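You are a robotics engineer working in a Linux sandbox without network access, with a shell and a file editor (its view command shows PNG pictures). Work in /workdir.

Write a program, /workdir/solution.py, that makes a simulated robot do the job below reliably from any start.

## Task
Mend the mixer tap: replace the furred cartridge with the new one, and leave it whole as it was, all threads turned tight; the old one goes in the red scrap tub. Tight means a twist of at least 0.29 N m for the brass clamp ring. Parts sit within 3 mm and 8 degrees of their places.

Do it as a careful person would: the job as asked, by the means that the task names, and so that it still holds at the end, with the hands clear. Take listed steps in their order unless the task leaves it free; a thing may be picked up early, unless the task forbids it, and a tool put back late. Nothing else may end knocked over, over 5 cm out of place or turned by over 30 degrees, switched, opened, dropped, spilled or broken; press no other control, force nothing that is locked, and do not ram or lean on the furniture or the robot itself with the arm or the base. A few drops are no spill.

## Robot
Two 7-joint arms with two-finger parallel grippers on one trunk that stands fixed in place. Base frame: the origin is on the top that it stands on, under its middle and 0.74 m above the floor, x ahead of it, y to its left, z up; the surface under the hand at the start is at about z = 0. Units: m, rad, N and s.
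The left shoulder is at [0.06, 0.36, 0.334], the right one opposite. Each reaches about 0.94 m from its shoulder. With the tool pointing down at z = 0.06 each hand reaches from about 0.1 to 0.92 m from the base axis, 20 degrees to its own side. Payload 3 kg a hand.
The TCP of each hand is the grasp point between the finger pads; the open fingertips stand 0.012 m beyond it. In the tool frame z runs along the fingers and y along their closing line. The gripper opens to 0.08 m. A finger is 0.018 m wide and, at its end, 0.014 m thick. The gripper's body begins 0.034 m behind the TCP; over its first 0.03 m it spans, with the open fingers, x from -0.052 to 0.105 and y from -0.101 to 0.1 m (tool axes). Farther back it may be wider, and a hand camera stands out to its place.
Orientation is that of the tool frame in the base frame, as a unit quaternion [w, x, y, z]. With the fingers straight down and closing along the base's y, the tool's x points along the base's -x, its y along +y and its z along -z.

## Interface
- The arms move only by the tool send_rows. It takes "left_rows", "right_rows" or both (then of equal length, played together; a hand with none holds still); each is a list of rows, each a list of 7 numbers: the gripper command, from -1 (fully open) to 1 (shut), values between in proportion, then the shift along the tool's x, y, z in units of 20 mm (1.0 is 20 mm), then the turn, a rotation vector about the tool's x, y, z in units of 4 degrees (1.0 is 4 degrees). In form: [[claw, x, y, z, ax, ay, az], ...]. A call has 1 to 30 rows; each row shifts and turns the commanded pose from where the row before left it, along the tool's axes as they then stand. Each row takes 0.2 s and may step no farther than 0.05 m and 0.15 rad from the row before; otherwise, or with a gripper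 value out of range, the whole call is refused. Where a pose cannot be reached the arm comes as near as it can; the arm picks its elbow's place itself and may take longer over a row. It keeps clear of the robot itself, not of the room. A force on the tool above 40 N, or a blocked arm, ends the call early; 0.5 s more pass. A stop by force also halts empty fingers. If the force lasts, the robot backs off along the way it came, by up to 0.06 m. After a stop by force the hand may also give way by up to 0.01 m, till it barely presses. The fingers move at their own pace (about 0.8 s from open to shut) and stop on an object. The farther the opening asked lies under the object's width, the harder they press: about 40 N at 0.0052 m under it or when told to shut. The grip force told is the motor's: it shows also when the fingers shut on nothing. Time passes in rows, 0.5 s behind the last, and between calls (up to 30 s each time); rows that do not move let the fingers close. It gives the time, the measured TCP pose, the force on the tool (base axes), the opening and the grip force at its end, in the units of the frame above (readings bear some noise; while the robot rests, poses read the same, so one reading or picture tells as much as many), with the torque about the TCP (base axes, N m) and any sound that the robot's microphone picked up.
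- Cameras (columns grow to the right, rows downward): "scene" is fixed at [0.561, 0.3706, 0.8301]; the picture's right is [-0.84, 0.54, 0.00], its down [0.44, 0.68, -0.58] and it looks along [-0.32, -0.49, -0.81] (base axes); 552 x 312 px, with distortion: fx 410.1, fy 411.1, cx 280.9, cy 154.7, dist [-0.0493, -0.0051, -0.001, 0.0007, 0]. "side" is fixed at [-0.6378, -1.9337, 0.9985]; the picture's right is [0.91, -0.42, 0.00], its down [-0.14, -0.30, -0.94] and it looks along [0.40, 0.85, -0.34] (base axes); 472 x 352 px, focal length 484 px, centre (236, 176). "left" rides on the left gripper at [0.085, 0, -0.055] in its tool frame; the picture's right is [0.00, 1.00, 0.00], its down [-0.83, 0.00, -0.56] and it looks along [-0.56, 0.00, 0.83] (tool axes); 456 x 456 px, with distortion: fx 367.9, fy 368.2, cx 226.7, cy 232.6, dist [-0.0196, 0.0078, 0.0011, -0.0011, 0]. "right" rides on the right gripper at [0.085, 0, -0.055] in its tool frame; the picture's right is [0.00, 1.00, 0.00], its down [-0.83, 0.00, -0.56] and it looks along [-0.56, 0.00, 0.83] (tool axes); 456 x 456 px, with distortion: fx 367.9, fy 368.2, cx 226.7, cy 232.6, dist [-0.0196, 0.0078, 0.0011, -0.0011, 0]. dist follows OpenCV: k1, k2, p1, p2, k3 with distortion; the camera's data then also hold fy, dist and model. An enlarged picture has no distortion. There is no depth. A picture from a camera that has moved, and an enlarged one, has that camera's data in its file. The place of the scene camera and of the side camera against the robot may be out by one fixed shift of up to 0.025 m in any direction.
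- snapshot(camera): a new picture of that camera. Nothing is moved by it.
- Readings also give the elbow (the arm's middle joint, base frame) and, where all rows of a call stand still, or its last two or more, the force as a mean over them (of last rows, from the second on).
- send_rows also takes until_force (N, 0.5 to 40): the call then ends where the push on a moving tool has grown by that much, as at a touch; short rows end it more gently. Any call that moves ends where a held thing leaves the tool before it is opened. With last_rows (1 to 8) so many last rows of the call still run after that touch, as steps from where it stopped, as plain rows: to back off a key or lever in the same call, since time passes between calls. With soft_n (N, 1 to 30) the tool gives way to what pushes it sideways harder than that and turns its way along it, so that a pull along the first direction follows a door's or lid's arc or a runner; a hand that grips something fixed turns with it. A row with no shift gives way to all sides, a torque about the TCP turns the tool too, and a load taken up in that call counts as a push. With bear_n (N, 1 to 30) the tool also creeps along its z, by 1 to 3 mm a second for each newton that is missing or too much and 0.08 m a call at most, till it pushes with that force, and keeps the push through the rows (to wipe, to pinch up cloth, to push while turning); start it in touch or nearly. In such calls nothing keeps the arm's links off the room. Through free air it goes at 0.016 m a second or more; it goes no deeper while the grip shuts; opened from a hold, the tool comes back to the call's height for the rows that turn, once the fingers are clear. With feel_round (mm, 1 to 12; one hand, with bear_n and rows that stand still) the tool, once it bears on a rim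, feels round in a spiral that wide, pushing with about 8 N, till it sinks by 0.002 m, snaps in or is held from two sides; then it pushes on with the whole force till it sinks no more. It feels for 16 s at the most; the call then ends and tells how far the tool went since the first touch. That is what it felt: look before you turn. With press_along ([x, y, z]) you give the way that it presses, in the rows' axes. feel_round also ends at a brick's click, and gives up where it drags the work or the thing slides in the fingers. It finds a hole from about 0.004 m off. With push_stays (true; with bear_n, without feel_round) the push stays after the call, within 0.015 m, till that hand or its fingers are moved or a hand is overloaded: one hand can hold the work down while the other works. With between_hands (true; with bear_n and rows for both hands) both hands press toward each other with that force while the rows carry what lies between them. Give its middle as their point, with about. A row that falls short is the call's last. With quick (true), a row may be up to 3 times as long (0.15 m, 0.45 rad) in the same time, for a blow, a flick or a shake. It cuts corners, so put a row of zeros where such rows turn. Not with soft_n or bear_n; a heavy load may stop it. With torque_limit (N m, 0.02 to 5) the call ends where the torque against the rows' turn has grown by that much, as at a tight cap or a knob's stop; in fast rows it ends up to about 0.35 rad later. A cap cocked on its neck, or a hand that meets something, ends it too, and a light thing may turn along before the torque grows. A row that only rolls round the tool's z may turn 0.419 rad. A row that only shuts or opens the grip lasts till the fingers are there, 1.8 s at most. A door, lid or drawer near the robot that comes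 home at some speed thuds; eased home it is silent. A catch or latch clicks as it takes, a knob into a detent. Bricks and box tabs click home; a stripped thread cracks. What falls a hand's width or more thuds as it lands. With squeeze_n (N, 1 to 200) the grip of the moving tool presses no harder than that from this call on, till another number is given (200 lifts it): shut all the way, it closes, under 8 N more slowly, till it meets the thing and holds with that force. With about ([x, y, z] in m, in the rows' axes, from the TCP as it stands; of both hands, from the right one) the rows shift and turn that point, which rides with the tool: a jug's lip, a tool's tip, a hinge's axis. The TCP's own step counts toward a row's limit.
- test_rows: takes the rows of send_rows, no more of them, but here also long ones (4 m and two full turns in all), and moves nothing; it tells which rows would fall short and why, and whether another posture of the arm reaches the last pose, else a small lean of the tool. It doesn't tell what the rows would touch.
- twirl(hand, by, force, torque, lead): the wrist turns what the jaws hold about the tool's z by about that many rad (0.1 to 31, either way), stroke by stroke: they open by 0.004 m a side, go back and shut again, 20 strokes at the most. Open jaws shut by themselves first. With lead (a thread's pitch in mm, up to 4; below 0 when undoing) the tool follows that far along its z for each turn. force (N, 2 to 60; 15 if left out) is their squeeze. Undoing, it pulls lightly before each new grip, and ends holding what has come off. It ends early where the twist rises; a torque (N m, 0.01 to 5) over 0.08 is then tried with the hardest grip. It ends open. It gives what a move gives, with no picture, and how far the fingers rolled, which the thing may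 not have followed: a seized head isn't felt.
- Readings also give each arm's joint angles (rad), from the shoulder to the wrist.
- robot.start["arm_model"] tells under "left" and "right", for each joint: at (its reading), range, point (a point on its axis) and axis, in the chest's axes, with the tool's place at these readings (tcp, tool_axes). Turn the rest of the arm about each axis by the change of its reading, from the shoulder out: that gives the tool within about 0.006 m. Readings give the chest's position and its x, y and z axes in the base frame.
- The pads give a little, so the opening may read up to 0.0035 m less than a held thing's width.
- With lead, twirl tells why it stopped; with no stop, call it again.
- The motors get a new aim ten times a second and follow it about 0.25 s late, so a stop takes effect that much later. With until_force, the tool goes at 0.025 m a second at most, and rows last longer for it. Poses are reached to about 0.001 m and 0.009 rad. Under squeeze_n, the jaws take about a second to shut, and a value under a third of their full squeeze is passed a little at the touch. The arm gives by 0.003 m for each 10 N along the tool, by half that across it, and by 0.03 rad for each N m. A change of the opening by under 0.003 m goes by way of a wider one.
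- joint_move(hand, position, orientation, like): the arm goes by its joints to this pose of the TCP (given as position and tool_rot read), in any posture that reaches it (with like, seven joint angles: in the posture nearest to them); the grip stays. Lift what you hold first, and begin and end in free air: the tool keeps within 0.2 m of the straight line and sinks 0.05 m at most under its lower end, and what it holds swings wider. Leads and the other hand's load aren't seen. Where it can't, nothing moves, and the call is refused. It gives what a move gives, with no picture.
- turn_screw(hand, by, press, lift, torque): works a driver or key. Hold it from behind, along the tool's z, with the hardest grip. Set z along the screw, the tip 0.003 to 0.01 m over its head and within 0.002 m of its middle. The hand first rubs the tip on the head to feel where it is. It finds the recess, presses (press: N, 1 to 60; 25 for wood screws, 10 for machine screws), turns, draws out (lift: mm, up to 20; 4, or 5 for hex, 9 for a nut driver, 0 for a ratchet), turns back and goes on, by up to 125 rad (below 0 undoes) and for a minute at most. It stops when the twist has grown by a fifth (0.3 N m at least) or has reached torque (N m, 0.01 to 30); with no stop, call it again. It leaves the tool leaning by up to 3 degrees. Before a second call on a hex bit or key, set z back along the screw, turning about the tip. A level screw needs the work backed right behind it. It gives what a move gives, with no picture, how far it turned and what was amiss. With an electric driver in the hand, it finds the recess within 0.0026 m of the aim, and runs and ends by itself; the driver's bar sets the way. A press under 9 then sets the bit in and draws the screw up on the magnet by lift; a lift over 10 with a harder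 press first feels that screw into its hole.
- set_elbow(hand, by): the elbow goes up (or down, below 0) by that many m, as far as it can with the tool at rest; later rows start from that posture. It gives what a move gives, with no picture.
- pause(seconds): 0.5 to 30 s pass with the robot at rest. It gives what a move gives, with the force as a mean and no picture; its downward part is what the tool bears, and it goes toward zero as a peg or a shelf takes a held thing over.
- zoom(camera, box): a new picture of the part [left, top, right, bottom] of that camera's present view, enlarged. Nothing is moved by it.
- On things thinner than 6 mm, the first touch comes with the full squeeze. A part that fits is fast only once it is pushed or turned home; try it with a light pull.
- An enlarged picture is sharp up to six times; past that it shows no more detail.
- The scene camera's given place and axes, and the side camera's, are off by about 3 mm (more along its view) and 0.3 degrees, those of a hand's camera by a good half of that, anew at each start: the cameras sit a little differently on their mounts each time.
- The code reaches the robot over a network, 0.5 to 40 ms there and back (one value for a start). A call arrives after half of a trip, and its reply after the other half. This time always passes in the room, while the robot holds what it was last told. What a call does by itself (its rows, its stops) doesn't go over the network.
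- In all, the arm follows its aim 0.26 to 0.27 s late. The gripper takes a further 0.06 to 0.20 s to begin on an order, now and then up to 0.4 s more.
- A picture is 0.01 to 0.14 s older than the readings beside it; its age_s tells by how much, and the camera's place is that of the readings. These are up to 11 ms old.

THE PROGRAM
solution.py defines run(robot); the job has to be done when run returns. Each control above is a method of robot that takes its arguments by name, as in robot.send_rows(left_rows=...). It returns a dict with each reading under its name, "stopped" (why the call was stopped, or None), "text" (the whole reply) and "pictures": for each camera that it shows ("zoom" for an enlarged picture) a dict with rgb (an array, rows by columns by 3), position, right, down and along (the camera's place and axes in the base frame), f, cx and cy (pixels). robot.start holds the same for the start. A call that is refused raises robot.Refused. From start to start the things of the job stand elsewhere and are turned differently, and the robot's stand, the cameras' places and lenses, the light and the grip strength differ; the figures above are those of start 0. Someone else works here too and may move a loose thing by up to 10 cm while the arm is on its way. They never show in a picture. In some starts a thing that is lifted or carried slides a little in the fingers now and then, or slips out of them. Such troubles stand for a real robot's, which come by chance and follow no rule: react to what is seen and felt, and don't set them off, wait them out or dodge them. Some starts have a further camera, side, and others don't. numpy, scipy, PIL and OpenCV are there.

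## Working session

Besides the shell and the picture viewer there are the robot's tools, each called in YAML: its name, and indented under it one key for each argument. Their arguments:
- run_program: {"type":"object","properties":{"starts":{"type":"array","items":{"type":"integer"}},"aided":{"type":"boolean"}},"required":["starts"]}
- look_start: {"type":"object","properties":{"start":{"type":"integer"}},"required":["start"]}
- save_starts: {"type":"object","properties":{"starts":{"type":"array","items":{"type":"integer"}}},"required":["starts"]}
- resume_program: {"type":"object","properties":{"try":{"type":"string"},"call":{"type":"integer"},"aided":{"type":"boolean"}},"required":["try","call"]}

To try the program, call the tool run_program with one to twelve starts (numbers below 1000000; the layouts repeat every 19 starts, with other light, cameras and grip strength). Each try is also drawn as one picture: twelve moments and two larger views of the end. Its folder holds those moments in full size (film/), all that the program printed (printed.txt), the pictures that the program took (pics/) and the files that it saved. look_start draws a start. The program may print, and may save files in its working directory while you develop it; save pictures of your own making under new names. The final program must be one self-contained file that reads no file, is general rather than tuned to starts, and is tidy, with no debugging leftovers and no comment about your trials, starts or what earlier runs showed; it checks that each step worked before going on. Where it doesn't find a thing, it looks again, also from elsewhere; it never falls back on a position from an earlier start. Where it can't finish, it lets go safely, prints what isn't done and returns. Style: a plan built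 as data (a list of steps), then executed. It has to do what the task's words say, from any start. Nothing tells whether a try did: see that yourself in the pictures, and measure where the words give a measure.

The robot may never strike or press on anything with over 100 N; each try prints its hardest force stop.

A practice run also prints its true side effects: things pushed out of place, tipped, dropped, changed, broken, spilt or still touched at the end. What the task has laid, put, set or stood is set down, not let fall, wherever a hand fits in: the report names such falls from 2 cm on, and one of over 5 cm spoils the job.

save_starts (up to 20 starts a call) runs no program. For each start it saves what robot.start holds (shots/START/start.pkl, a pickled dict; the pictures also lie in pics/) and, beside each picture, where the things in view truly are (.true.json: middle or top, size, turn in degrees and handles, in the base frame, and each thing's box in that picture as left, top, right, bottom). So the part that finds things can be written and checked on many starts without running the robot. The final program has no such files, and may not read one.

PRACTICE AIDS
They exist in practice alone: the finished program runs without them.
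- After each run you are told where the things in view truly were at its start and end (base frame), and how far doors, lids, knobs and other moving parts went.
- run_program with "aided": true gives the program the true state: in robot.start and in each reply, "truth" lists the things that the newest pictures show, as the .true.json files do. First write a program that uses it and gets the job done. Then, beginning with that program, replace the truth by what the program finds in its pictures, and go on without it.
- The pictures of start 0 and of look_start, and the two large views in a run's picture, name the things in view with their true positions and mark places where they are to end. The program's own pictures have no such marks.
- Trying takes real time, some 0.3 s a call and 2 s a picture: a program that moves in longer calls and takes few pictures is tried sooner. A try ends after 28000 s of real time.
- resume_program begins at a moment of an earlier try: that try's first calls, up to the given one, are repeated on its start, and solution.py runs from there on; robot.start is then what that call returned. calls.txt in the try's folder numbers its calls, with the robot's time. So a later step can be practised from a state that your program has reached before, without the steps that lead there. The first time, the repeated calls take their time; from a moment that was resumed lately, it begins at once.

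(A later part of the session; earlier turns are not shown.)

```bash
cd /workdir && cat src/30_tap.py src/40_parts.py
```

```text
# ---------------------------------------------------------------- finding the tap and the tub

SCREWS = np.array([[x, y, 0.017] for x in (-0.044, 0.044) for y in (-0.064, 0.064)])
DOTS = np.array([[-0.004, -0.005, 0.1653], [-0.004, 0.005, 0.1653]])
TUB = np.array([0.13, 0.1, 0.04])
TUB_FLOOR = 0.004


def placed(points, spot):
    """Points of a thing in the base frame, for the thing's spot [x, y, z, yaw]."""
    return np.asarray(points) @ turn_z(spot[3]).T + spot[:3]


def blob(image, radius):
    """How much each place stands out from its surroundings, for a blob of that radius (pixels)."""
    image = image.astype(np.float32)
    return cv2.GaussianBlur(image, (0, 0), 0.55 * radius) - cv2.GaussianBlur(image, (0, 0), 1.6 * radius)


def peaks(score, least, spacing, count):
    found = np.argwhere((score == ndimage.maximum_filter(score, spacing)) & (score > least))
    return found[np.argsort(-score[tuple(found.T)])[:count]]


def find_plates(view):
    """The likely spots of the tap's dark plate with its bright screws, up to a half turn, as (score, spot)."""
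    step = 0.0015
    grid = patch(view.on_level(view.middle, SCREWS[0, 2])[0], 0.5, step)
    light = brightness(view.colours(grid)).astype(np.float32)
    usual = np.median(light[view.shows(grid)])
    darkness = usual - cv2.medianBlur(np.uint8(light * 40), 15) / 40
    heads = grid[tuple(peaks(blob(light, 0.004 / step) * (darkness > 0.2) * view.shows(grid), 0.1, 7, 60).T)]
    plate = np.array([[x, y, 0.014] for x in np.linspace(-0.052, 0.052, 9) for y in np.linspace(-0.072, 0.072, 11)])
    rim = np.array([[x, y, 0.0] for x in (-0.04, 0, 0.04) for y in (-0.095, 0.095)])
    found = []
    for first, second in permutations(heads, 2):
        for a, b in ((0, 1), (0, 2), (1, 3), (0, 3), (1, 2)):
            if abs(norm(second - first) - norm(SCREWS[b] - SCREWS[a])) < 0.004:
                yaw = bearing(second - first) - bearing(SCREWS[b] - SCREWS[a])
                spot = np.r_[(first + second) / 2 - turn_z(yaw) @ (SCREWS[a] + SCREWS[b]) / 2, yaw]
                misses = np.linalg.norm(placed(SCREWS, spot)[:, None] - heads, axis=-1).min(axis=1)
                inside = view.colours(placed(plate, spot))
                shade = np.percentile(brightness(inside), 30)
                plain = (abs(brightness(inside) - shade) < 0.17) & (np.linalg.norm(tint(inside), axis=-1) < 0.22)
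                edged = np.mean(brightness(view.colours(placed(rim, spot))) > shade + 0.25)
                score = np.sum(misses < 0.004) + 4 * plain.mean() * (shade < usual - 0.25) + 2 * edged
                found.append((score, spot))
    distinct = []
    for score, spot in sorted(found, key=lambda entry: -entry[0]):
        if score > 5 and all(norm(spot[:2] - other[:2]) > 0.01 for _, other in distinct):
            distinct.append((score, spot))
    return distinct[:4]


def centroid(grid, weights):
    return np.tensordot(weights, grid, 2) / weights.sum()


def find_screw(view, near, reach):
    """The middle of the dark recess in a bright screw head, or None."""
    step = 0.0002
    grid = patch(near, reach + 0.005, step)
    light = brightness(view.colours(grid)).astype(np.float32)
    radius = np.linalg.norm(patch((0, 0, 0), 0.006, step), axis=-1)
    model = np.select([radius < 0.002, radius < 0.005], [0.0, 1.0], 0.3).astype(np.float32)
    match = cv2.matchTemplate(light, model, cv2.TM_CCOEFF_NORMED)
    middle = grid[tuple(np.array(np.unravel_index(match.argmax(), match.shape)) + len(model) // 2)]
    if match.max() < 0.55 or not view.shows(middle, 14):
        return None
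    radius = np.linalg.norm(grid - middle, axis=-1)
    level = (light[radius < 0.001].mean() + np.percentile(light[(radius > 0.003) & (radius < 0.004)], 25)) / 2
    weights = np.clip((level - light) / 0.2 + 0.5, 0, 1) * (radius < 0.003)
    return centroid(grid, weights) if weights.sum() > 20 else None


def find_dots(view, near, reach):
    """The red and the blue dot on a lever's hub, or None."""
    step = max(0.0002, reach / 200)
    grid = patch(near, reach + 0.008, step)
    rgb = view.colours(grid)
    marks = (redness(rgb), blueness(rgb))
    scores = [blob(mark, 0.0026 / step) * view.shows(grid, 6) for mark in marks]
    reds, blues = (map(tuple, peaks(score, 0.07, int(0.004 / step), 8)) for score in scores)
    pairs = [(scores[0][red] * scores[1][blue], red, blue) for red, blue in product(reds, blues)
             if abs(norm(grid[red] - grid[blue]) - norm(DOTS[1] - DOTS[0])) < 0.0016]
    if not pairs:
        return None
    dots = []
    for mark, index in zip(marks, max(pairs)[1:]):
        radius = np.linalg.norm(grid - grid[index], axis=-1)
        inner, outer = np.median(mark[radius < 0.0015]), np.median(mark[(radius > 0.0036) & (radius < 0.005)])
        if inner - outer < 0.12:
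            return None
        dots.append(centroid(grid, np.clip((mark - outer) / (inner - outer) * 5 - 1.5, 0, 1) * (radius < 0.004)))
    return np.array(dots)


def tap_marks(view, tap):
    """The screws and dots that a view shows of a roughly known tap, as (point on the tap, pixel)."""
    found = [(screw, find_screw(view, placed(screw, tap), 0.008)) for screw in SCREWS]
    dots = find_dots(view, placed(DOTS.mean(axis=0), tap), 0.016)
    found += [] if dots is None else list(zip(DOTS, dots))
    return [(point, view.project(seen)) for point, seen in found if seen is not None]


def adjust_tap(views, tap):
    """The tap's spot and the camera's mount that best explain the marks in views from several sides."""
    marks = [(view, point, pixel) for view in views for point, pixel in tap_marks(view, tap)]
    if len(marks) < 8:
        raise Trouble("too few of the tap's screws and dots are in sight")

    def misses(state):
        for view in views:
            view.remount(state[4:])
        seen = [(view.project(placed(point, state[:4])) - pixel) / (0.001 * view.focal) for view, point, pixel in marks]
        return np.r_[np.ravel(seen), 2 * state[2] / 0.001, 2 * state[4:] / (0.0015, 0.0015, 0.002, 0.003, 0.003, 0.003)]

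    fit = least_squares(misses, np.r_[tap, np.zeros(6)], loss="soft_l1", f_scale=2.0, x_scale="jac")
    if np.median(abs(fit.fun)) > 1.5:
        raise Trouble("the views of the tap disagree")
    return fit.x[:4], fit.x[4:]


def find_tub(view):
    """The spot of the red tub (its yaw is that of the long side), or None."""
    red = ndimage.binary_opening(redness(cv2.GaussianBlur(view.rgb, (0, 0), 1.0)) > 0.25, iterations=2)
    labels, count = ndimage.label(red)
    for label in range(1, count + 1):
        corners = view.on_level(np.argwhere(labels == label)[:, ::-1], 0.8 * TUB[2])
        middle, sides, angle = cv2.minAreaRect(np.float32(corners[:, :2] * 1000))
        if np.all(abs(np.sort(sides)[::-1] / 1000 - TUB[:2]) < 0.018):
            return np.array([middle[0] / 1000, middle[1] / 1000, 0.0, angle + 90 * (sides[1] > sides[0])])
    return None



# ---------------------------------------------------------------- the parts

class Shape:
    """A turned body and the edges that show on it. All is given in mm, with the middle of the foot as the origin.

    The section is a closed list of (radius, height), the circles are (radius, height, x, y), the lines pairs of points.
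    """

    def __init__(self, section, circles=(), lines=()):
        self.section = np.zeros((400, 160), np.uint8)
        cv2.fillPoly(self.section, [np.int32(np.round(4 * np.array(section) + (0, 20)))], 1)
        points, tangents = [], []
        for radius, height, *middle in circles:
            angles = np.radians(np.arange(0, 360, 15 if middle else 5))
            points.append(np.c_[radius * np.cos(angles), radius * np.sin(angles), 0 * angles] + [*(middle or (0, 0)), height])
            tangents.append(np.c_[-np.sin(angles), np.cos(angles), 0 * angles])
        for start, end in np.array(lines, float):
            points.append(np.linspace(start, end, int(np.clip(norm(end - start), 5, 24)) + 4)[2:-2])
            tangents.append(np.tile((end - start) / norm(end - start), (len(points[-1]), 1)))
        self.points, self.tangents = np.concatenate(points) / 1000, np.concatenate(tangents)

    def in_sight(self, points, eye):
        """Which points the body does not hide from an eye."""
        rays = (eye - points) / np.linalg.norm(eye - points, axis=1, keepdims=True)
        way = 4000 * (points[:, None] + rays[:, None] * np.arange(0.0025, 0.07, 0.001)[:, None])
        rows = np.clip(way[..., 2] + 20.5, 0, 399).astype(int)
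        columns = np.clip(np.hypot(way[..., 0], way[..., 1]) + 0.5, 0, 159).astype(int)
        return ~self.section[rows, columns].any(axis=1)


CARTRIDGE = Shape([(0, 0), (17, 0), (17, 38), (11.5, 40), (11.5, 57), (4, 57), (4, 71), (0, 71)],
                  [(17, 1.9), (17.4, 12.5), (17.2, 38), (12, 40.3), (11.6, 57.7)])
HUB_TOP = 0.0263
LUG = np.array([0.0195, 0.0, 0.036])
LEVER = Shape([(0, 0), (20.3, 0), (20.3, 22), (0, 25)], [(20.7, 1.7), (20.8, 23.2), (2.8, 26.3, -4, 5), (2.8, 26.3, -4, -5)],
              [((22, y, 25.5), (84, y, 32)) for y in (-9.3, 9.3)])
DOME = Shape([(25, 1), (27, 1), (27, 22), (23, 32), (14, 35), (14, 33), (22, 30), (25, 20)],
             [(27.6, 2.6), (27.8, 22.3), (23.6, 32.8), (13.4, 35.8)])
STOP_RING = Shape([(13, 2), (17.5, 2), (17.5, 9.5), (13, 9.5)], [(17.9, 2.1), (17.9, 10.4), (12.4, 10.1), (12.5, 2.8)])
CLAMP_RING = Shape([(21, 0.5), (23.5, 0.5), (23.5, 16.5), (13, 16.5), (13, 14), (21, 14)],
                   [(24, 0.5), (24.5, 17), (12.7, 17.4), (12.9, 13.9)])
CHROME, RED, BRASS, BLUE, FUR = (0.125, -0.13), (1.1, -0.19), (0.35, -0.88), (-0.21, 0.37), (0.27, -0.42)


@dataclass(eq=False)
class Part:
    """A part of the tap. Its spot is that of its foot; its yaw points along the handle or at the lug."""
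    name: str
    shape: Shape
    colour: tuple       # its tint against the table's
    face: tuple         # the inner radius, outer radius and height of what is seen from above
    radius: float
    height: float
    width: float        # between the fingers
    grip: float         # the TCP's height over its foot
    seat: float         # the height of its foot in the tap
    snaps: bool = False
    threaded: bool = False
    keyed: bool = False
    handle: float = 0.0
    bore: float = 0.0   # the width of the hole in its top
    stem: float = 0.0   # the width of the stem, by which it can be lifted out of a tight place
    place: str = "tap"
    spot: np.ndarray = None

    def outline(self):
        """Points that span the part's underside."""
        rim = [[*(self.radius * heading(angle)), 0.0] for angle in range(0, 360, 30)]
        handle = [[x, y, 0.01] for x in np.arange(0.03, self.handle + 0.005, 0.015) for y in (-0.01, 0.01)]
        return np.array([[0.0, 0.0, 0.0], *rim, *handle])

    def block(self):
        return Block(self.spot[:2], self.spot[:2] + max(self.handle - 0.015, 0) * heading(self.spot[3]),
                     self.radius, self.spot[2] + self.height)


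def make_parts():
    cartridge = ((0.0, 0.016, 0.035), 0.02, 0.073, 0.024, 0.052, 0.081)
    return {
        "lever": Part("lever", LEVER, CHROME, (0.0, 0.018, 0.024), 0.021, 0.034, 0.042, 0.0145, 0.139,
                      snaps=True, keyed=True, handle=0.09),
        "dome": Part("chrome dome", DOME, CHROME, (0.0, 0.024, 0.03), 0.027, 0.034, 0.054, 0.019, 0.103,
                     snaps=True, bore=0.028),
        "stop ring": Part("red stop ring", STOP_RING, RED, (0.013, 0.017, 0.009), 0.018, 0.009, 0.035, 0.0135, 0.121),
        "clamp ring": Part("brass clamp ring", CLAMP_RING, BRASS, (0.014, 0.023, 0.016), 0.024, 0.016, 0.047, 0.0165, 0.105,
                           threaded=True),
        "old cartridge": Part("furred cartridge", CARTRIDGE, FUR, *cartridge, stem=0.009),
        "new cartridge": Part("new cartridge", CARTRIDGE, BLUE, *cartridge, keyed=True, stem=0.009, place="table"),
    }


def has_colour(rgb, colour, table_tint):
    """How well colours agree with a part's, from 0 to 1."""
    seen, colour = tint(rgb) - table_tint, np.array(colour) / norm(colour) ** 2
    along, across = seen @ colour, abs(seen @ (colour[1], -colour[0]))
    return (np.clip(2.5 * along - 0.75 - 2 * across, 0, 1) * (along < 3)).astype(np.float32)


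def is_table(rgb, table_tint):
    return np.linalg.norm(tint(rgb) - table_tint, axis=-1) < 0.06


def likely_places(view, part, table_tint):
    """The places on the table where a view shows a ring or disc of the part's size and colour, the likeliest first."""
    step, (inner, outer, height) = 0.0015, part.face
    grid = patch(view.on_level(view.middle, height)[0], 1.1 * view.eye[2], step)
    rgb = view.colours(grid, cv2.GaussianBlur(view.rgb, (0, 0), 0.7))
    own, table = has_colour(rgb, part.colour, table_tint), np.float32(is_table(rgb, table_tint))
    radius = np.linalg.norm(patch((0, 0, 0), part.radius + 0.018, step), axis=-1)
    face, hole, outside = (zone / max(zone.sum(), 1) for zone in (
        (radius >= inner) & (radius <= outer), radius < inner - 0.004, radius > part.radius + 0.008))
    score = cv2.filter2D(own, -1, face - 0.5 * hole - outside) * (0.6 + 0.4 * cv2.filter2D(table, -1, outside))
    return [grid[tuple(index)] * (1, 1, 0) for index in peaks(score * view.shows(grid, 8), 0.33, 21, 8)]


def fit_edges(view, shape, frame, spans):
    """Moves a shape within the given spans until its edges lie on those of the picture.

    frame(state) gives the shape's axes and origin. Gives the state and the share of the edges that are seen.
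    """
    image = np.log(cv2.GaussianBlur(view.rgb, (0, 0), 0.8) + 20)
    spans, state = np.array(spans, float), np.zeros(len(spans))
    side = min(int(round(6000 ** (1 / len(spans)))) // 2, 10)
    grid = np.array(list(product(np.linspace(-1, 1, 2 * side + 1), repeat=len(spans))))
    offsets = np.arange(-160, 161) * 0.5

    def pixels(at, points):
        turn, origin = frame(at)
        return view.project(points @ turn.T + origin)

    for share in (1.0, 0.4, 0.15, 0.06):
        turn, origin = frame(state)
        seen = shape.in_sight(shape.points, (view.eye - origin) @ turn) & view.shows(shape.points @ turn.T + origin, 4)
        if seen.sum() < 15:
            return state, 0.0
        points = shape.points[seen]
        here = pixels(state, points)
        normals = (pixels(state, points + 1e-4 * shape.tangents[seen]) - here)[:, ::-1] * (1, -1)
        normals /= np.linalg.norm(normals, axis=1, keepdims=True) + 1e-12
        slopes = np.array([np.sum((pixels(state + step, points) - here) * normals, axis=1) for step in np.diag(0.01 * spans)])
        across = sample(image, here[:, None] + offsets[:, None] * normals[:, None])
        strength = np.linalg.norm(ndimage.gaussian_filter1d(across, 1.5, axis=1, order=1), axis=-1)
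        edges = strength / (strength + 0.03) * (strength / (ndimage.maximum_filter1d(strength, 9, axis=1) + 1e-9)) ** 2
        shifts = 200 * share * slopes
        blur = max(1.0, 0.4 * np.sqrt(np.mean(np.sum(shifts ** 2, axis=0))) / side)
        smooth = ndimage.gaussian_filter1d(edges, blur, axis=1)
        index = np.clip(np.round(grid @ shifts).astype(int) + 160, 0, 320)
        trials = state + grid * share * spans
        scores = smooth[np.arange(len(points)), index].mean(axis=1) * (1 - 0.03 * np.mean((trials / spans) ** 2, axis=1))
        state = trials[scores.argmax()]
    found = ndimage.maximum_filter1d(edges, 7, axis=1)[np.arange(len(points)), index[scores.argmax()]]
    return state, float(np.mean(found > 0.2))


def fit_upright(view, shape, spot, shift, turn=0.0):
    """The spot near the given one where a shape fits a picture best, and how well."""
    def moved(state):
        return spot + (state[0], state[1], 0.0, state[2] if turn else 0.0)

    state, seen = fit_edges(view, shape, lambda s: (turn_z(moved(s)[3]), moved(s)[:3]), [shift, shift] + [turn] * bool(turn))
    return moved(state), seen


def lug_yaw(view, spot):
    """Where a standing cartridge's lug points: square to a side of the stem, where something pale stands out."""
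    image = np.log(cv2.GaussianBlur(view.rgb, (0, 0), 0.7) + 20)
    strip = np.array([[[x, y, 0.0725] for y in np.linspace(-0.0032, 0.0032, 17)] for x in np.arange(0.0028, 0.0058, 0.0001)])

    def straightness(yaw):
        profile = view.colours(placed(strip, changed(spot, yaw=yaw)), image).mean(axis=1)
        return np.linalg.norm(profile[2:] - profile[:-2], axis=-1).max()

    def standing_out(yaw):
        lug, left, right = (placed(patch(LUG, 0.0008, 0.0004), changed(spot, yaw=yaw + turn)) for turn in (0, 24, -24))
        if not CARTRIDGE.in_sight(turn_z(yaw)[None] @ LUG, view.eye - spot[:3])[0]:
            return 0.04
        return min(blueness(view.colours(side)).mean() - blueness(view.colours(lug)).mean() for side in (left, right))

    sides = np.array([straightness(yaw) for yaw in range(360)]).reshape(4, 90).sum(axis=0)
    return float(max(ndimage.gaussian_filter1d(sides, 2, mode="wrap").argmax() + np.arange(0, 360, 90), key=standing_out))


def lever_by_dots(view, place):
    """The spot of a lever that stands near a place, as the dots on its hub tell it; None if they are not seen."""
    dots = find_dots(view, place + HUB_TOP * UP, 0.012)
    if dots is None:
        return None
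    yaw = bearing(dots[1] - dots[0]) - 90
    return np.r_[dots.mean(axis=0)[:2] - DOTS[0, 0] * heading(yaw), place[2], yaw]


def measure(view, part, guess):
    """The spot of a part that stands near a guessed one in an enlarged view, and the share of its edges that are seen."""
    if part.handle:
        spot = lever_by_dots(view, guess[:3])
        return (guess, 0.0) if spot is None else fit_upright(view, part.shape, spot, 0.002, 8)
    spot, seen = fit_upright(view, part.shape, guess, 0.007)
    return changed(spot, yaw=lug_yaw(view, spot)) if part.keyed else spot, seen


def measure_in_hand(view, part, pose, foot, twist):
    """How far a held part has slid along the tool's x and z, and the share of its edges that are seen."""
    def frame(state):
        dx, dz, turn = np.r_[state, 0.0][:3]
        return axes(pose) @ DOWN @ turn_z(twist + turn), pose[:3] + axes(pose) @ (foot + (dx, 0.0, dz))

    state, seen = fit_edges(view, part.shape, frame, [0.005, 0.011] + [6] * bool(part.handle))
    return np.array([state[0], 0.0, state[1]]), seen


def measure_on_tap(view, part, seat):
    """How high over its seat a part is found on the tap's axis, and the share of its edges that are seen."""
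    def frame(rise, state):
        return turn_z(seat[3]), seat[:3] + (state[0], state[1], rise + state[2])

    fits = [(rise, *fit_edges(view, part.shape, partial(frame, rise), (0.0006, 0.0006, 0.007))) for rise in (0, 0.01, 0.02, 0.03)]
    rise, state, seen = max(fits, key=lambda fit: fit[2] - 2 * fit[0])
    return rise + state[2], seen
```

```bash
cd /workdir && cat src/50_room.py src/60_hand.py
```

```text
# ---------------------------------------------------------------- the room

@dataclass
class Block:
    """An upright obstacle: all that is within a radius of a line on the table, up to a height."""
    start: np.ndarray
    end: np.ndarray
    radius: float
    top: float

    def distance(self, points):
        return distance_to_line(points[..., :2], self.start, self.end) - self.radius

    def hides(self, points, eye):
        """Which points on the table an eye cannot see for this block."""
        rise = min(self.top / eye[2], 1.0)
        far = points[..., :2] + (eye[:2] - points[..., :2]) * rise
        return np.any([distance_to_line(on, points[..., :2], far) < self.radius + 0.012
                       for on in np.linspace(self.start, self.end, 4)], axis=0)


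def distance_to_line(points, start, end):
    along = end - start
    share = np.clip(np.sum((points - start) * along, axis=-1) / (np.sum(along * along, axis=-1) + 1e-12), 0, 1)
    return np.linalg.norm(points - start - share[..., None] * along, axis=-1)


def hand_points(gap):
    """Points of the tool frame that span the underside of the gripper, its camera and its fingers."""
    body = [[x, y, -0.034] for x in np.linspace(-0.052, 0.045, 7) for y in np.linspace(-0.1, 0.1, 15)]
    camera = [[x, y, -0.034] for x in np.linspace(0.06, 0.105, 4) for y in np.linspace(-0.03, 0.03, 5)]
    fingers = [[x, side * (gap / 2 + y), z] for x in (-0.009, 0.009) for side in (-1, 1)
               for y, z in ((0.0, 0.012), (0.014, 0.012), (0.026, -0.015))]
    return np.array(body + camera + fingers)


class Room:
    """What stands on the table, as far as it has been seen."""
    CELL = 0.005

    def __init__(self, parts, shoulders):
        self.parts = parts
        self.tap = self.tub = None
        self.cells = patch((0.25, 0.0, 0.0), 0.7, self.CELL)
        self.bare = np.zeros(self.cells.shape[:2], bool)
        self.strange = np.zeros(self.cells.shape[:2])
        self.table_tint = None
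        self.robot = [Block(at[:2] - (0.05, 0), at[:2], 0.12, 0.6) for at in shoulders]
        self.robot.append(Block(np.array([-0.12, 0.0]), np.array([0.01, 0.0]), 0.065, 0.3))

    def learn_table(self, views):
        ahead = patch((0.22, 0.0, 0.0), 0.14, 0.01)
        self.table_tint = np.median(np.concatenate([tint(v.colours(ahead))[v.shows(ahead)] for v in views]), axis=0)

    def chart(self, views):
        """Notes where the table is bare. All else that is not known counts as a slope that rises from its edge."""
        covered = np.zeros_like(self.bare)
        for view in views:
            pixels = view.project(self.cells) / view.size
            seen = view.shows(self.cells) & ((pixels[..., 1] < 0.69) | (abs(pixels[..., 0] - 0.5) < 0.27))
            table = is_table(view.colours(self.cells, cv2.GaussianBlur(view.rgb, (0, 0), 1.2)), self.table_tint)
            hidden = np.any([block.hides(self.cells, view.eye) for block in self.blocks() + self.robot], axis=0)
            self.bare |= ndimage.binary_opening(seen & table & ~hidden, iterations=2)
            covered |= seen & ~table & ~hidden
        strange = ndimage.binary_opening(ndimage.binary_closing(covered, iterations=3) & ~self.bare)
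        depth = ndimage.distance_transform_edt(strange) * self.CELL
        self.strange = np.where(strange, np.minimum(0.06 + 1.5 * depth, 0.27), 0.0)

    def avoid(self, place):
        self.bare &= np.linalg.norm(self.cells[..., :2] - place[:2], axis=-1) > 0.05

    def index(self, points):
        index = np.round((points[..., :2] - self.cells[0, 0, :2]) / self.CELL).astype(int)
        return tuple(np.moveaxis(np.clip(index, 0, len(self.cells) - 1), -1, 0))

    def blocks(self, ignoring=()):
        """The known obstacles, but for the parts (or the words "tap" and "tub") that are to be ignored."""
        found = [part.block() for part in self.parts
                 if part.spot is not None and part.place not in ("hand", "lost") and part not in ignoring
                 and not (part.place == "tap" and "tap" in ignoring)]
        if self.tap is not None and "tap" not in ignoring:
            axis, spout, side = self.tap[:2], heading(self.tap[3]), heading(self.tap[3] + 90)
            found += [Block(axis + along * spout - 0.06 * side, axis + along * spout + 0.06 * side, 0.024, 0.018)
                      for along in (-0.038, 0.0, 0.038)]
            found += [Block(axis, axis, 0.029, 0.12), Block(axis, axis + 0.094 * spout, 0.015, 0.1)]
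        if self.tub is not None and "tub" not in ignoring:
            along, side = heading(self.tub[3]), heading(self.tub[3] + 90)
            found += [Block(self.tub[:2] + y * side - 0.047 * along, self.tub[:2] + y * side + 0.047 * along, 0.023, TUB[2])
                      for y in (-0.031, 0.0, 0.031)]
        return found

    def clearance(self, points, ignoring=()):
        """How far the points keep from what is known, and how deep they reach into what is not."""
        gaps = [np.maximum(block.distance(points), points[..., 2] - block.top).min() for block in self.blocks(ignoring)]
        return min(gaps, default=1.0), max(0.0, (self.strange[self.index(points)] - points[..., 2]).max())

    def is_free(self, part, spot):
        """Whether a part can lie there, on bare table and with room for the fingers."""
        points = placed(part.outline() * (1, 1, 0), spot)
        ring = spot[:2] + np.array([(part.radius + 0.02) * heading(angle) for angle in range(0, 360, 30)])
        return (self.bare[self.index(points)].all() and self.bare[self.index(ring)].all()
                and self.clearance(points, [part])[0] > 0.04)



# ---------------------------------------------------------------- moving and looking

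OVER_TAP = 0.2
HUBS = ((0.24, -0.1), (0.27, 0.02), (0.33, -0.15))
VIEWPOINTS = (((0.33, 0.12, 0.58), -45, 28), ((0.21, -0.08, 0.58), -80, 26), ((0.28, -0.16, 0.52), -70, 24),
              ((0.5, 0.05, 0.56), -35, 26), ((0.42, 0.36, 0.58), 0, 26))
ELBOW_SWING = 35.0


class Hand:
    """The working hand: it finds its way through the room, looks about and holds a part.

    The held part's foot is given in the tool frame; its twist is its yaw less the hand's.
    """

    def __init__(self, robot, arm, room):
        self.robot, self.arm, self.room = robot, arm, room
        self.mount = np.zeros(6)
        self.held = None
        self.foot = np.zeros(3)
        self.twist = 0.0
        self.opening = 0.08

    def points(self, poses):
        """Points that span the hand and its load, at each of these poses."""
        own = hand_points(self.opening)
        if self.held:
            own = np.r_[own, self.foot + self.held.outline() @ (DOWN @ turn_z(self.twist)).T]
        return np.array([pose[:3] + own @ axes(pose).T for pose in poses])

    def pose_for(self, spot, yaw):
        """The pose at which the held part stands on a spot."""
        pose = pose_at(spot, spot[2], yaw)
        pose[:3] -= axes(pose) @ self.foot
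        return pose

    def held_spot(self, pose):
        return np.r_[pose[:3] + axes(pose) @ self.foot, pose[3] + self.twist]

    def yaws(self, xy):
        """The yaws to try at a place, the easiest first."""
        natural = self.arm.natural_yaw(xy)
        return [natural + self.arm.outward * turn for turn in sorted(range(-150, 121, 10), key=lambda t: abs(t + 2))]

    def routes(self, goal):
        """Ways to a pose that clear the known obstacles: up, across (straight or by a hub) and down."""
        here = self.arm.aim
        for hub in (None, *HUBS):
            for z in sorted({max(here[2], goal[2], least) for least in (0.15, OVER_TAP, 0.26, 0.34)}):
                across = [changed(here, z=z), changed(goal, z=z)]
                if hub:
                    across[1:1] = [pose_at(hub, z, yaw) for yaw in (here[3], goal[3])]
                known, strange = self.room.clearance(self.points(subdivide(across, 0.015, 8)))
                if known > 0.011 and (strange == 0 or z >= 0.26):
                    yield across + [goal]
                    break

    def find_way(self, choices, ignoring=()):
        """The first choice (a list of poses) that is clear and in reach, and the route to it; None if there is none.

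        Choices that come near something unknown, or tightly past something known, are tried last.
        """
        doubtful = []

        def ranked():
            for choice in choices:
                known, strange = self.room.clearance(self.points(subdivide(choice, 0.02, 8)), ignoring)
                if known > 0.01 and strange == 0:
                    yield choice
                elif known > 0.002:
                    doubtful.append((strange + 5 * max(0.01 - known, 0), choice))
            yield from (choice for _, choice in sorted(doubtful, key=lambda entry: entry[0]))

        for choice in islice(ranked(), 60):
            play = [changed(choice[-1], yaw=choice[-1][3] + turn) for turn in (4, -4)]
            near = norm(choice[0][:2] - self.arm.aim[:2]) < 0.004 and abs(choice[0][3] - self.arm.aim[3]) < 6
            for route in [[choice[0]]] if near else self.routes(choice[0]):
                if not self.arm.rehearse(route + choice[1:] + play)[1]:
                    return choice, route
        return None

    def go(self, choices, ignoring=(), purpose="there"):
        """Goes to the first pose of the first choice that can be carried out, and gives that choice."""
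        choices = list(choices)
        self.mend_posture()
        for attempt in range(3):
            way = self.find_way(choices, ignoring)
            if way and self.follow(way[1]):
                return way[0]
            if (attempt and not way) or not (self.go_to_hub() or way):
                break
        raise NoWay(f"no way {purpose}")

    def go_to_hub(self):
        for hub in HUBS:
            way = self.find_way([[pose_at(hub, 0.32, self.arm.natural_yaw(hub))]])
            if way and self.follow(way[1]):
                self.mend_posture(tolerance=0.0)
                return True
        return False

    def mend_posture(self, tolerance=0.5):
        """Brings the elbow back to its place if it has wandered off."""
        if self.arm.aim[2] >= OVER_TAP + 0.06:
            joints = self.arm.posture(self.arm.aim, ELBOW_SWING)
            if joints is not None and abs(joints - self.arm.read("joint angles")).max() > tolerance:
                self.arm.jump(self.arm.aim, joints)

    def follow(self, path, **options):
        """Goes along a path through free air. Tells whether all of it was in reach."""
        arrived = self.arm.move(*path, **options)
        self.check_hold()
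        if self.arm.stopped:
            raise Trouble(self.arm.stopped)
        return arrived

    def move(self, *path, **options):
        if not self.follow(path, **options):
            raise Trouble("a pose was out of reach")

    def feel_down(self, z, force=3.0, step=0.001):
        """Goes straight down, till z or a touch. Tells whether it touched."""
        arrived = self.arm.move(changed(self.arm.aim, z=z), step=step, until_force=force)
        self.check_hold()
        return not arrived

    def bear(self, force):
        """Presses down for a moment, giving way to the sides."""
        self.arm.hold_still(7, bear_n=force, soft_n=1.5)
        self.arm.aim = self.arm.pose
        self.check_hold()

    def press_till_snap(self):
        for force in (14.0, 16.0, 20.0):
            if not self.arm.snapped:
                self.bear(force)

    def rise(self, z):
        if self.arm.aim[2] < z - 0.001:
            self.move(changed(self.arm.aim, z=min(z, self.arm.aim[2] + 0.012)), step=0.004)
            self.move(changed(self.arm.aim, z=z), step=0.015)

    def open(self, gap):
        self.held, self.opening = None, min(gap, 0.08)
        self.arm.fingers(self.opening)

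    def shut_on(self, width):
        """Shuts the fingers, and tells whether they stand as wide as they should."""
        self.arm.fingers(0.0)
        return -0.0036 < self.arm.gap - width < 0.003

    def take_hold(self, part, width):
        pose = self.arm.pose
        self.held, self.opening, part.place = part, width, "hand"
        self.foot = axes(pose).T @ (part.spot[:3] - pose[:3]) * (1, 0, 1)
        self.twist = wrap(part.spot[3] - pose[3])

    def check_hold(self):
        if self.held and self.arm.gap < self.opening - 0.005:
            part, self.held = self.held, None
            part.place, part.spot = "lost", self.held_spot(self.arm.pose) * (1, 1, 0, 1)
            raise Lost(f"the {part.name} has left the fingers")

    def look_at_load(self):
        """Notes how the held part has slid and turned in the fingers. Tells whether it is still seen to hang straight."""
        view = self.snapshot()
        self.check_hold()
        if self.held.handle:
            believed = self.held_spot(self.arm.pose)
            spot = lever_by_dots(self.zoom(view, believed[:3] + HUB_TOP * UP, 0.02), believed[:3])
            if spot is not None and abs(turn := wrap(spot[3] - believed[3])) > 2.5:
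                self.twist += turn
        shift, seen = measure_in_hand(view, self.held, self.arm.pose, self.foot, self.twist)
        if seen > 0.7 and norm(shift) > 0.002:
            self.foot = self.foot + shift
        return seen > 0.6

    def snapshot(self):
        self.arm.hold_still()
        return View(self.robot.snapshot(camera=self.arm.side)["pictures"][self.arm.side], self.mount)

    def zoom(self, view, point, radius):
        reply = self.robot.zoom(camera=self.arm.side, box=view.box_round(point, radius))
        return View(reply["pictures"]["zoom"], self.mount)

    def look_down_on(self, xy, height, turn=0.0):
        """A picture of a place on the table, from about that height."""
        def poses():
            for back, yaw in product((0.05, 0.15), self.yaws(xy)[:9:2]):
                pose = pose_at(np.asarray(xy)[:2] - back * heading(yaw + turn), height, yaw + turn, 24 - 100 * back)
                yield [np.r_[pose[:3] - axes(pose) @ CAMERA_AT, pose[3:]]]

        self.go(poses(), purpose="to a viewpoint")
        return self.snapshot()

    def look_from(self, eye, yaw, pitch):
        pose = pose_at(eye, eye[2], yaw, pitch)
        pose[:3] -= axes(pose) @ CAMERA_AT
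        joints = self.arm.posture(pose, ELBOW_SWING)
        if self.arm.aim[2] < 0.3:
            self.go_to_hub()
        if joints is None or self.arm.aim[2] < 0.3 or not self.arm.jump(pose, joints):
            self.go([[pose]], purpose="to a viewpoint")
        return self.snapshot()

    def views(self, near=None):
        """Pictures of the table, one by one: of a given place first, then from all viewpoints that are in reach."""
        looks = [] if near is None else [partial(self.look_down_on, near, 0.36), partial(self.look_down_on, near, 0.42, -60)]
        for look in looks + [partial(self.look_from, *viewpoint) for viewpoint in VIEWPOINTS]:
            try:
                yield look()
            except NoWay:
                continue
```

```bash
cd /workdir && cat src/70_job.py src/90_plan.py
```

```text
# ---------------------------------------------------------------- the job

PITCH = 0.0015
THREAD_RISE = 0.005
TIGHT = (0.38, 0.36, 0.34, 0.32, 0.3)
SEARCH = [((0, 0), 0), ((0, 0), 4), ((0, 0), -4)] + [(0.0016 * heading(a), 0) for a in (0, 180, 60, 240, 120, 300)]


class Job:
    """The steps of the repair. Each goes by what is known of its part, so that it can be begun again."""

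    def __init__(self, robot):
        self.parts = make_parts()
        self.arm, self.other = Arm(robot, "left"), Arm(robot, "right")
        self.room = Room(list(self.parts.values()), [self.arm.shoulder, self.other.shoulder])
        self.hand = Hand(robot, self.arm, self.room)
        self.least_views = 2
        self.window = None
        self.lever_yaw = None

    # ------------------------------------------------------------ looking

    def make_room(self):
        if not self.other.park():
            raise Trouble("the other arm did not get out of the way")

    def survey(self):
        """Finds the tap, the tub and the new cartridge, from as many viewpoints as it takes."""
        room, cartridge, views, best = self.room, self.parts["new cartridge"], [], 0.0
        for view in self.hand.views():
            views.append(view)
            room.learn_table(views)
            for score, plate in find_plates(view):
                if score > best and (tap := self.read_direction(view, plate)) is not None:
                    best, room.tap = score, tap
            if (tub := find_tub(view)) is not None:
                room.tub = tub
            if places := likely_places(view, cartridge, room.table_tint):
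                cartridge.spot = np.r_[places[0], 0.0]
            missing = any(found is None for found in (room.tap, room.tub, cartridge.spot))
            if len(views) >= self.least_views and not missing:
                break
        self.least_views += 1
        if not views or missing:
            raise Trouble("the tap, the tub or the new cartridge is nowhere to be seen")
        self.note_tap(room.tap)
        room.chart(views)
        self.measure_tap()

    def read_direction(self, view, plate):
        """The tap's spot from its plate and the dots on its lever; None if there are no dots over that plate."""
        hub = np.r_[plate[:2], DOTS[0, 2]]
        dots = find_dots(self.hand.zoom(view, hub, 0.06), hub, 0.018) if view.shows(hub, 12) else None
        return None if dots is None else np.r_[plate[:2], 0.0, wrap(plate[3], bearing(dots[1] - dots[0]) - 90, 180)]

    def note_tap(self, tap):
        self.room.tap = tap
        for part in self.parts.values():
            if part.place == "tap":
                part.spot = self.seat_of(part)

    def seat_of(self, part):
        return self.room.tap + (0, 0, part.seat, 0)

    def measure_tap(self):
        """Looks at the tap from several sides, which also tells how the camera sits on the hand."""
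        tap, views = self.room.tap, []
        for turn in (50, 0, -50, -100):
            yaw = self.arm.natural_yaw(tap) + turn * self.arm.outward
            way = self.hand.find_way([pose_at(tap[:2] - back * heading(yaw + play), z, yaw + play, pitch)]
                                     for play in (0, -0.3 * turn)
                                     for back, z, pitch in ((0.0, 0.27, 10), (0.06, 0.3, 8)))
            if way and self.hand.follow(way[1]):
                views.append(self.hand.zoom(self.hand.snapshot(), tap[:3] + 0.03 * UP, 0.1))
        tap, self.hand.mount = adjust_tap(views, tap)
        self.note_tap(tap)

    def sees(self, view, part):
        """Whether a view shows a part standing on the table. If so, its spot is noted."""
        places = [place for place in likely_places(view, part, self.room.table_tint)
                  if self.room.clearance(place[None], [part])[0] > 0]
        for place in sorted(places[:4], key=lambda place: norm(place[:2] - part.spot[:2])):
            close = self.hand.zoom(view, place + part.height / 2 * UP, 0.045 + part.handle / 5)
            spot, seen = measure(close, part, np.r_[place, part.spot[3]])
            if seen > 0.8:
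                part.place, part.spot = "table", spot
                return True
        return False

    def sees_on_tap(self, part):
        """Whether a part is seen on the tap, from right above it. If so, its height and a lever's yaw are noted."""
        seat = self.seat_of(part)
        close = self.hand.zoom(self.hand.snapshot(), seat[:3] + (part.height / 2 + 0.01) * UP, 0.05)
        if part.handle:
            seat[3] = wrap(measure(close, part, seat)[0][3], seat[3])
        rise, seen = measure_on_tap(close, part, seat)
        if seen < 0.72 or rise < -0.0025:
            return False
        part.place, part.spot = "tap", seat + (0, 0, max(rise, 0.0), 0)
        return True

    def find(self, part):
        """Looks for a part all over the table, and then on the tap."""
        if any(self.sees(view, part) for view in self.hand.views(part.spot)):
            return
        self.hand.go(([pose_at(self.room.tap, OVER_TAP, yaw)] for yaw in self.tap_yaws(part)), ["tap"], "to the tap")
        if not self.sees_on_tap(part):
            raise Trouble(f"the {part.name} is nowhere to be seen")

    def find_tub(self):
        for view in self.hand.views(self.room.tub):
            if (tub := find_tub(view)) is not None:
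                self.room.tub = tub
                return
        raise Trouble("the tub is nowhere to be seen")

    # ------------------------------------------------------------ taking hold

    def grip_yaws(self, part, spot):
        """The yaws at which the fingers can take a part on a spot."""
        yaws = self.hand.yaws(spot)
        if part.handle:
            yaws = [yaw for yaw in yaws if abs(wrap(yaw - spot[3], 0, 180)) <= 35]
            yaws.sort(key=lambda yaw: abs(yaw - self.arm.natural_yaw(spot)) + 2 * abs(wrap(yaw - spot[3], 0, 180)))
        return yaws

    def tap_yaws(self, part):
        """The yaws at which the hand can work on a part at the tap, the surest first."""
        yaws = self.grip_yaws(part, self.room.tap)
        if self.window is None:
            return yaws
        within = sorted((yaw for yaw in yaws if self.window[0] <= yaw <= self.window[1]),
                        key=lambda yaw: abs(yaw - np.mean(self.stroke_ends())))
        return [self.lever_yaw] + within if part.handle else within

    def close_on(self, part, grip, width):
        """Brings the open fingers down round a part, from right above it, and shuts them."""
        goal = pose_at(part.spot, part.spot[2] + grip, self.arm.aim[3])
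        self.arm.settle(changed(goal, z=part.spot[2] + part.height + 0.018), within=0.0012)
        if self.hand.feel_down(goal[2], force=4, step=0.005):
            raise Trouble(f"the fingers met something on their way round the {part.name}")
        self.arm.settle(goal)
        if not self.hand.shut_on(width):
            part.place = "lost"
            raise Lost(f"the fingers did not find the {part.name}")

    def grip_on_tap(self, part):
        self.hand.open(part.width + 0.02)
        self.hand.go(([pose_at(part.spot, z, yaw) for z in (OVER_TAP, part.spot[2] + part.grip)]
                      for yaw in self.tap_yaws(part)), ["tap"], "to the tap")
        self.close_on(part, part.grip, part.width)
        if part.handle:
            self.lever_yaw = self.arm.aim[3]

    def lift_off(self, part):
        self.hand.take_hold(part, part.width)
        if not self.arm.move(changed(self.arm.aim, z=self.arm.aim[2] + 0.02), step=0.002, until_force=25):
            self.hand.check_hold()
            self.hand.feel_down(part.spot[2] + part.grip)
            part.place, self.hand.held = "tap", None
            raise Trouble(f"the {part.name} does not come off")
        self.hand.rise(OVER_TAP)

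    def ways_to_grip(self, part, twists):
        """Poses over and round a part on the table: those that give a wanted twist first, those at its stem last."""
        spot = part.spot
        grips = [(part.grip, self.arm.yaw_near(spot[3] - twist, spot)) for twist in twists]
        grips += [(part.grip, yaw) for yaw in self.grip_yaws(part, spot)]
        grips += [(part.height, yaw) for yaw in self.hand.yaws(spot) if part.stem and abs(wrap(yaw - spot[3], 0, 90)) < 21]
        return [[pose_at(spot, spot[2] + z, yaw) for z in (part.height + 0.07, grip)] for grip, yaw in grips]

    def pick_up(self, part, twists=()):
        self.hand.open(part.width + 0.024)
        for _ in range(5):
            before = part.spot
            grip = self.hand.go(self.ways_to_grip(part, twists), [part], f"to the {part.name}")[-1][2] - before[2]
            if not self.sees(self.hand.snapshot(), part):
                self.find(part)
            elif norm(part.spot[:2] - before[:2]) < 0.008 and (not part.keyed or abs(wrap(part.spot[3] - before[3])) < 5):
                width = part.width if np.isclose(grip, part.grip) else part.stem
                self.close_on(part, grip, width)
                self.hand.take_hold(part, width)
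                self.hand.rise(grip + 0.05)
                return
        raise Trouble(f"the {part.name} does not stay in one place")

    def fetch(self, part, twists=()):
        """Gets a part into the hand from wherever it is."""
        if part.place == "lost":
            self.find(part)
        if part.place == "tap":
            self.grip_on_tap(part)
            self.lift_off(part)
        if part.place == "table":
            self.pick_up(part, twists)

    # ------------------------------------------------------------ setting down

    def lower_onto(self, z):
        """Lowers the held part till it stands. Tells whether that is at the given height."""
        self.hand.look_at_load()
        goal = z + self.hand.foot[2]
        if not (self.hand.feel_down(goal + 0.006, step=0.005) or self.hand.feel_down(goal - 0.008)):
            raise Trouble(f"nothing bears the {self.hand.held.name}")
        return self.arm.pose[2] < goal + 0.007

    def let_go(self, place, z):
        part = self.hand.held
        part.place, part.spot = place, self.hand.held_spot(self.arm.pose)
        part.spot[2] = z
        self.hand.open(self.hand.opening + 0.018)
        self.hand.rise(OVER_TAP if place == "tap" else z + part.height + 0.05)

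    def free_spots(self, part, turn):
        """Poses over and on free places of the table for the held part, the handiest first.

        The hand stands turned by the given angle there, and has room to take the part anew turned the other way.
        """
        places = patch((0.3, 0.0, 0.0), 0.36, 0.02).reshape(-1, 3)
        places = places[self.room.bare[self.room.index(places)]]
        reach, other_reach = (np.linalg.norm(places[:, :2] - arm.shoulder[:2], axis=1) for arm in (self.arm, self.other))
        awkward = sum(np.maximum(excess, 0) for excess in (0.4 - reach, reach - 0.62, 0.2 - places[:, 0], 0.3 - other_reach))
        crowded = sum(np.maximum(0.15 - other.block().distance(places), 0) for other in self.room.parts
                      if other.place == "table" and other.height > 0.05)
        cost = np.linalg.norm(places[:, :2] - self.room.tap[:2], axis=1) + 3 * awkward + 3 * crowded
        for place in places[np.argsort(cost)]:
            for yaw in self.arm.natural_yaw(place) + turn + np.array([-10, -30, 10, -50, 30]) * self.arm.outward:
                pose = self.hand.pose_for(place, yaw)
                if self.room.is_free(part, self.hand.held_spot(pose)) and self.room.clearance(self.hand.points([pose]))[0] > 0.012:
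                    yield [changed(pose, z=pose[2] + 0.06), changed(pose, yaw=yaw - 2 * turn), pose]
                    break

    def set_down(self, part, turn=0.0):
        place = self.hand.go(islice(self.free_spots(part, turn), 60), purpose="to a free place")[-1]
        if not self.lower_onto(0.0):
            self.room.avoid(place)
            raise Trouble(f"something lies where the {part.name} was to go")
        self.let_go("table", 0.0)

    # ------------------------------------------------------------ taking apart

    def take_off(self, part):
        if part.place == "lost":
            self.find(part)
        if part.place != "table":
            self.fetch(part)
            self.set_down(part)

    def find_window(self):
        """Finds the yaws between which the hand can turn at the tap, both where it is and above."""
        here = self.arm.aim
        ends = [[self.arm.rehearse([changed(here, z=z), changed(here, z=z, yaw=here[3] + turn)])[0][3]
                 for z in (here[2], OVER_TAP)] for turn in (-140, 140)]
        self.window = (min(max(ends[0]) + 6, here[3]), max(min(ends[1]) - 6, here[3]))

    def stroke_ends(self):
        middle = np.clip(self.arm.natural_yaw(self.room.tap), self.window[0] + 75, self.window[1] - 75)
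        return max(self.window[0], middle - 75), min(self.window[1], middle + 75)

    def regrip(self, part, yaw):
        """Lets go of the ring on the tap and takes it again at another yaw."""
        self.hand.open(part.width + 0.012)
        self.hand.move(changed(self.arm.aim, yaw=yaw), turn=20)
        self.arm.settle(pose_at(part.spot, part.spot[2] + part.grip, yaw))
        if not self.hand.shut_on(part.width):
            raise Trouble(f"the fingers did not find the {part.name}")

    def stroke(self, part, start, end, **options):
        """Turns the ring from one yaw toward another. Tells whether it got there."""
        self.regrip(part, start)
        arrived = self.arm.move(changed(self.arm.aim, yaw=end), turn=11, **options)
        part.spot[2] = np.clip(part.spot[2] + PITCH * (self.arm.aim[3] - start) / 360, part.seat, part.seat + THREAD_RISE)
        return arrived

    def comes_free(self):
        """Whether the gripped part follows a light pull."""
        start = self.arm.pose[2]
        self.arm.move(changed(self.arm.aim, z=self.arm.aim[2] + 0.005), step=0.001, until_force=8)
        return self.arm.pose[2] > start + 0.003

    def unscrew(self, part):
        if part.place == "lost":
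            self.find(part)
        if part.place == "tap":
            self.grip_on_tap(part)
            self.find_window()
            low, high = self.stroke_ends()
            for _ in range(int(2200 / max(high - low, 30))):
                self.stroke(part, low, high)
                if part.spot[2] > part.seat + THREAD_RISE / 2 and self.comes_free():
                    part.spot[2] = self.arm.pose[2] - part.grip
                    self.lift_off(part)
                    break
            else:
                raise Trouble(f"the {part.name} does not come off its thread")
        self.take_off(part)

    def over_tub(self):
        """Whether the tub's floor is seen under the held part."""
        spot = np.r_[self.arm.pose[:2], TUB_FLOOR, self.arm.aim[3]]
        points = placed([(-0.03, 0, 0), (-0.015, 0.026, 0), (-0.015, -0.026, 0)], spot)
        return bool(np.all(redness(self.hand.snapshot().colours(points)) > 0.25))

    def scrap(self, part):
        self.fetch(part)
        if part.place == "hand":
            self.find_tub()
            floor = np.r_[self.room.tub[:2], TUB_FLOOR]
            self.hand.go(([changed(pose, z=pose[2] + 0.06), pose]
                          for pose in (self.hand.pose_for(floor, yaw) for yaw in self.hand.yaws(floor))), ["tub"], "to the tub")
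            if not (self.over_tub() and self.lower_onto(TUB_FLOOR) and self.over_tub()):
                raise Trouble("the tub is no longer in its place")
            self.let_go("tub", TUB_FLOOR)

    # ------------------------------------------------------------ putting together

    def fit(self, part):
        seat = self.seat_of(part) + (0, 0, THREAD_RISE * part.threaded, 0)
        twists = [] if part.threaded else [seat[3] - yaw for yaw in self.tap_yaws(part)]
        self.fetch(part, twists)
        self.arm.snapped = False
        if not (self.bring_over_tap(part, seat) and self.hand.look_at_load() and self.push_home(part, seat)):
            self.hand.rise(OVER_TAP)
            self.set_down(part, min((wrap(twist - self.hand.twist) / 2 for twist in twists[:5]), key=abs, default=0.0))
            raise Trouble(f"the {part.name} has to be taken anew")
        if part.snaps:
            self.hand.press_till_snap()
        self.let_go("tap", seat[2])
        self.check_seat(part, seat)
        if part.snaps and not self.arm.snapped:
            self.press_with_fingertips(part)
            self.check_seat(part, seat)

    def bring_over_tap(self, part, seat):
        """Tells whether the part could be brought over its seat in the way that it is held."""
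        if self.hand.opening == part.stem:
            return False
        yaws = [] if part.threaded else [self.arm.yaw_near(seat[3] - self.hand.twist, seat)]
        yaws += [] if part.keyed else self.tap_yaws(part)
        try:
            self.hand.go(([changed(pose, z=OVER_TAP), pose] for pose in (self.hand.pose_for(seat, yaw) for yaw in yaws)),
                         ["tap"], "to the tap")
        except NoWay:
            return False
        return True

    def push_home(self, part, seat):
        """Lowers the held part onto its seat. Where it catches, it is lifted and tried a little to the side."""
        z = OVER_TAP - 0.012
        for shift, turn in SEARCH:
            yaw = wrap(seat[3] - self.hand.twist + turn, self.arm.aim[3]) if part.keyed else self.arm.aim[3]
            goal = self.hand.pose_for(seat + (*shift, 0, 0), yaw)
            self.arm.settle(changed(goal, z=z), within=0.0006)
            while True:
                self.hand.feel_down(goal[2] - 0.004, step=0.0015)
                caught = self.arm.pose[2]
                self.hand.bear(14.0 if part.snaps and caught < goal[2] + 0.012 else 5.0)
                if self.arm.pose[2] < goal[2] + 0.0025:
                    return True
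                if self.arm.pose[2] > caught - 0.001:
                    break
            z = self.arm.pose[2] + 0.003
            self.hand.move(changed(self.arm.aim, z=z))
            self.hand.look_at_load()
        return False

    def press_with_fingertips(self, part):
        top = part.spot[2] + part.height
        self.hand.open(part.bore)
        self.arm.settle(pose_at(part.spot, top + 0.022, self.arm.aim[3]))
        self.hand.feel_down(top - 0.004)
        self.hand.press_till_snap()
        self.hand.rise(OVER_TAP)
        self.hand.open(0.07)
        if not self.arm.snapped:
            raise Trouble(f"the {part.name} does not snap on")

    def check_seat(self, part, seat):
        if not self.sees_on_tap(part):
            part.place = "lost"
            raise Lost(f"the {part.name} is not seen on the tap")
        if part.spot[2] > seat[2] + 0.003 or abs(part.spot[3] - seat[3]) > 4.5:
            raise Trouble(f"the {part.name} does not sit right")
        part.spot = seat

    def tighten(self, part):
        self.grip_on_tap(part)
        low, high = self.stroke_ends()
        goals = list(TIGHT)
        for _ in range(int(2600 / max(high - low, 30))):
            if self.stroke(part, high, low, torque_limit=0.2):
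                continue
            twist = self.twist_on(part, goals[0])
            if twist >= goals[0]:
                print(f"  tightened to {twist:.2f} N m")
                self.hand.open(part.width + 0.014)
                self.hand.rise(OVER_TAP)
                self.check_seat(part, self.seat_of(part))
                return
            goals = goals[twist > 0.2:] or goals
        raise Trouble(f"the {part.name} does not get tight")

    def twist_on(self, part, goal):
        """Turns the ring on in small steps till it bears a twist. Gives the highest steady twist that was felt."""
        low, high = self.stroke_ends()
        self.regrip(part, high)
        felt, best = [], 0.0
        for yaw in np.arange(high, max(low, high - 66), -1.5)[1:]:
            self.hand.move(changed(self.arm.aim, yaw=yaw))
            felt.append(self.arm.read("wrist_torque")[2])
            if np.mean(felt[-2:]) > goal:
                best = max(best, self.steady_twist())
            if best >= goal or (len(felt) > 20 and np.mean(felt) < 0.05):
                break
        return max(best, min(goal - 0.01, np.percentile(felt, 75)))

    def steady_twist(self):
        readings = []
        while len(readings) < 4 or (len(readings) < 10 and np.mean(readings) > 0.25):
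            self.arm.hold_still(1)
            readings.append(self.arm.read("wrist_torque")[2])
        return np.mean(readings)

    # ------------------------------------------------------------ getting clear

    def back_off(self):
        """Gets the hand up into free air after trouble, with what it holds."""
        if not self.hand.held:
            self.hand.open(max(self.hand.opening, self.arm.gap + 0.012))
        self.arm.move(changed(self.arm.aim, z=max(self.arm.aim[2], OVER_TAP)), step=0.005, until_force=20)

    def clear_hands(self):
        if self.hand.held:
            self.set_down(self.hand.held)
        self.back_off()
        self.hand.open(0.08)
        self.arm.move(changed(self.arm.aim, z=max(self.arm.aim[2], 0.28)))


# ---------------------------------------------------------------- the plan

PLAN = [
    ("move the other arm out of the way", Job.make_room, None),
    ("find the tap, the tub and the new cartridge", Job.survey, None),
    ("take off the lever", Job.take_off, "lever"),
    ("take off the chrome dome", Job.take_off, "dome"),
    ("take off the red stop ring", Job.take_off, "stop ring"),
    ("unscrew the brass clamp ring", Job.unscrew, "clamp ring"),
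    ("put the furred cartridge in the scrap tub", Job.scrap, "old cartridge"),
    ("look at the new cartridge", Job.find, "new cartridge"),
    ("fit the new cartridge", Job.fit, "new cartridge"),
    ("set the brass clamp ring on its thread", Job.fit, "clamp ring"),
    ("tighten the brass clamp ring", Job.tighten, "clamp ring"),
    ("fit the red stop ring", Job.fit, "stop ring"),
    ("fit the chrome dome", Job.fit, "dome"),
    ("fit the lever", Job.fit, "lever"),
    ("take the hand away", Job.clear_hands, None),
]
ATTEMPTS = 6


def carry_out(job, action, part=None):
    """Does one step, trying again after trouble. Tells whether it worked."""
    for attempt in range(ATTEMPTS):
        try:
            if attempt:
                job.back_off()
            action(job, job.parts[part]) if part else action(job)
            return True
        except (Trouble, job.hand.robot.Refused) as trouble:
            print(f"  {trouble}")
    return False


def run(robot):
    job = Job(robot)
    for number, (name, action, part) in enumerate(PLAN):
        print(name)
        if not carry_out(job, action, part):
            carry_out(job, Job.clear_hands)
            print("Not done: " + "; ".join(step[0] for step in PLAN[number:]))
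            return
    print("The tap is mended.")
```

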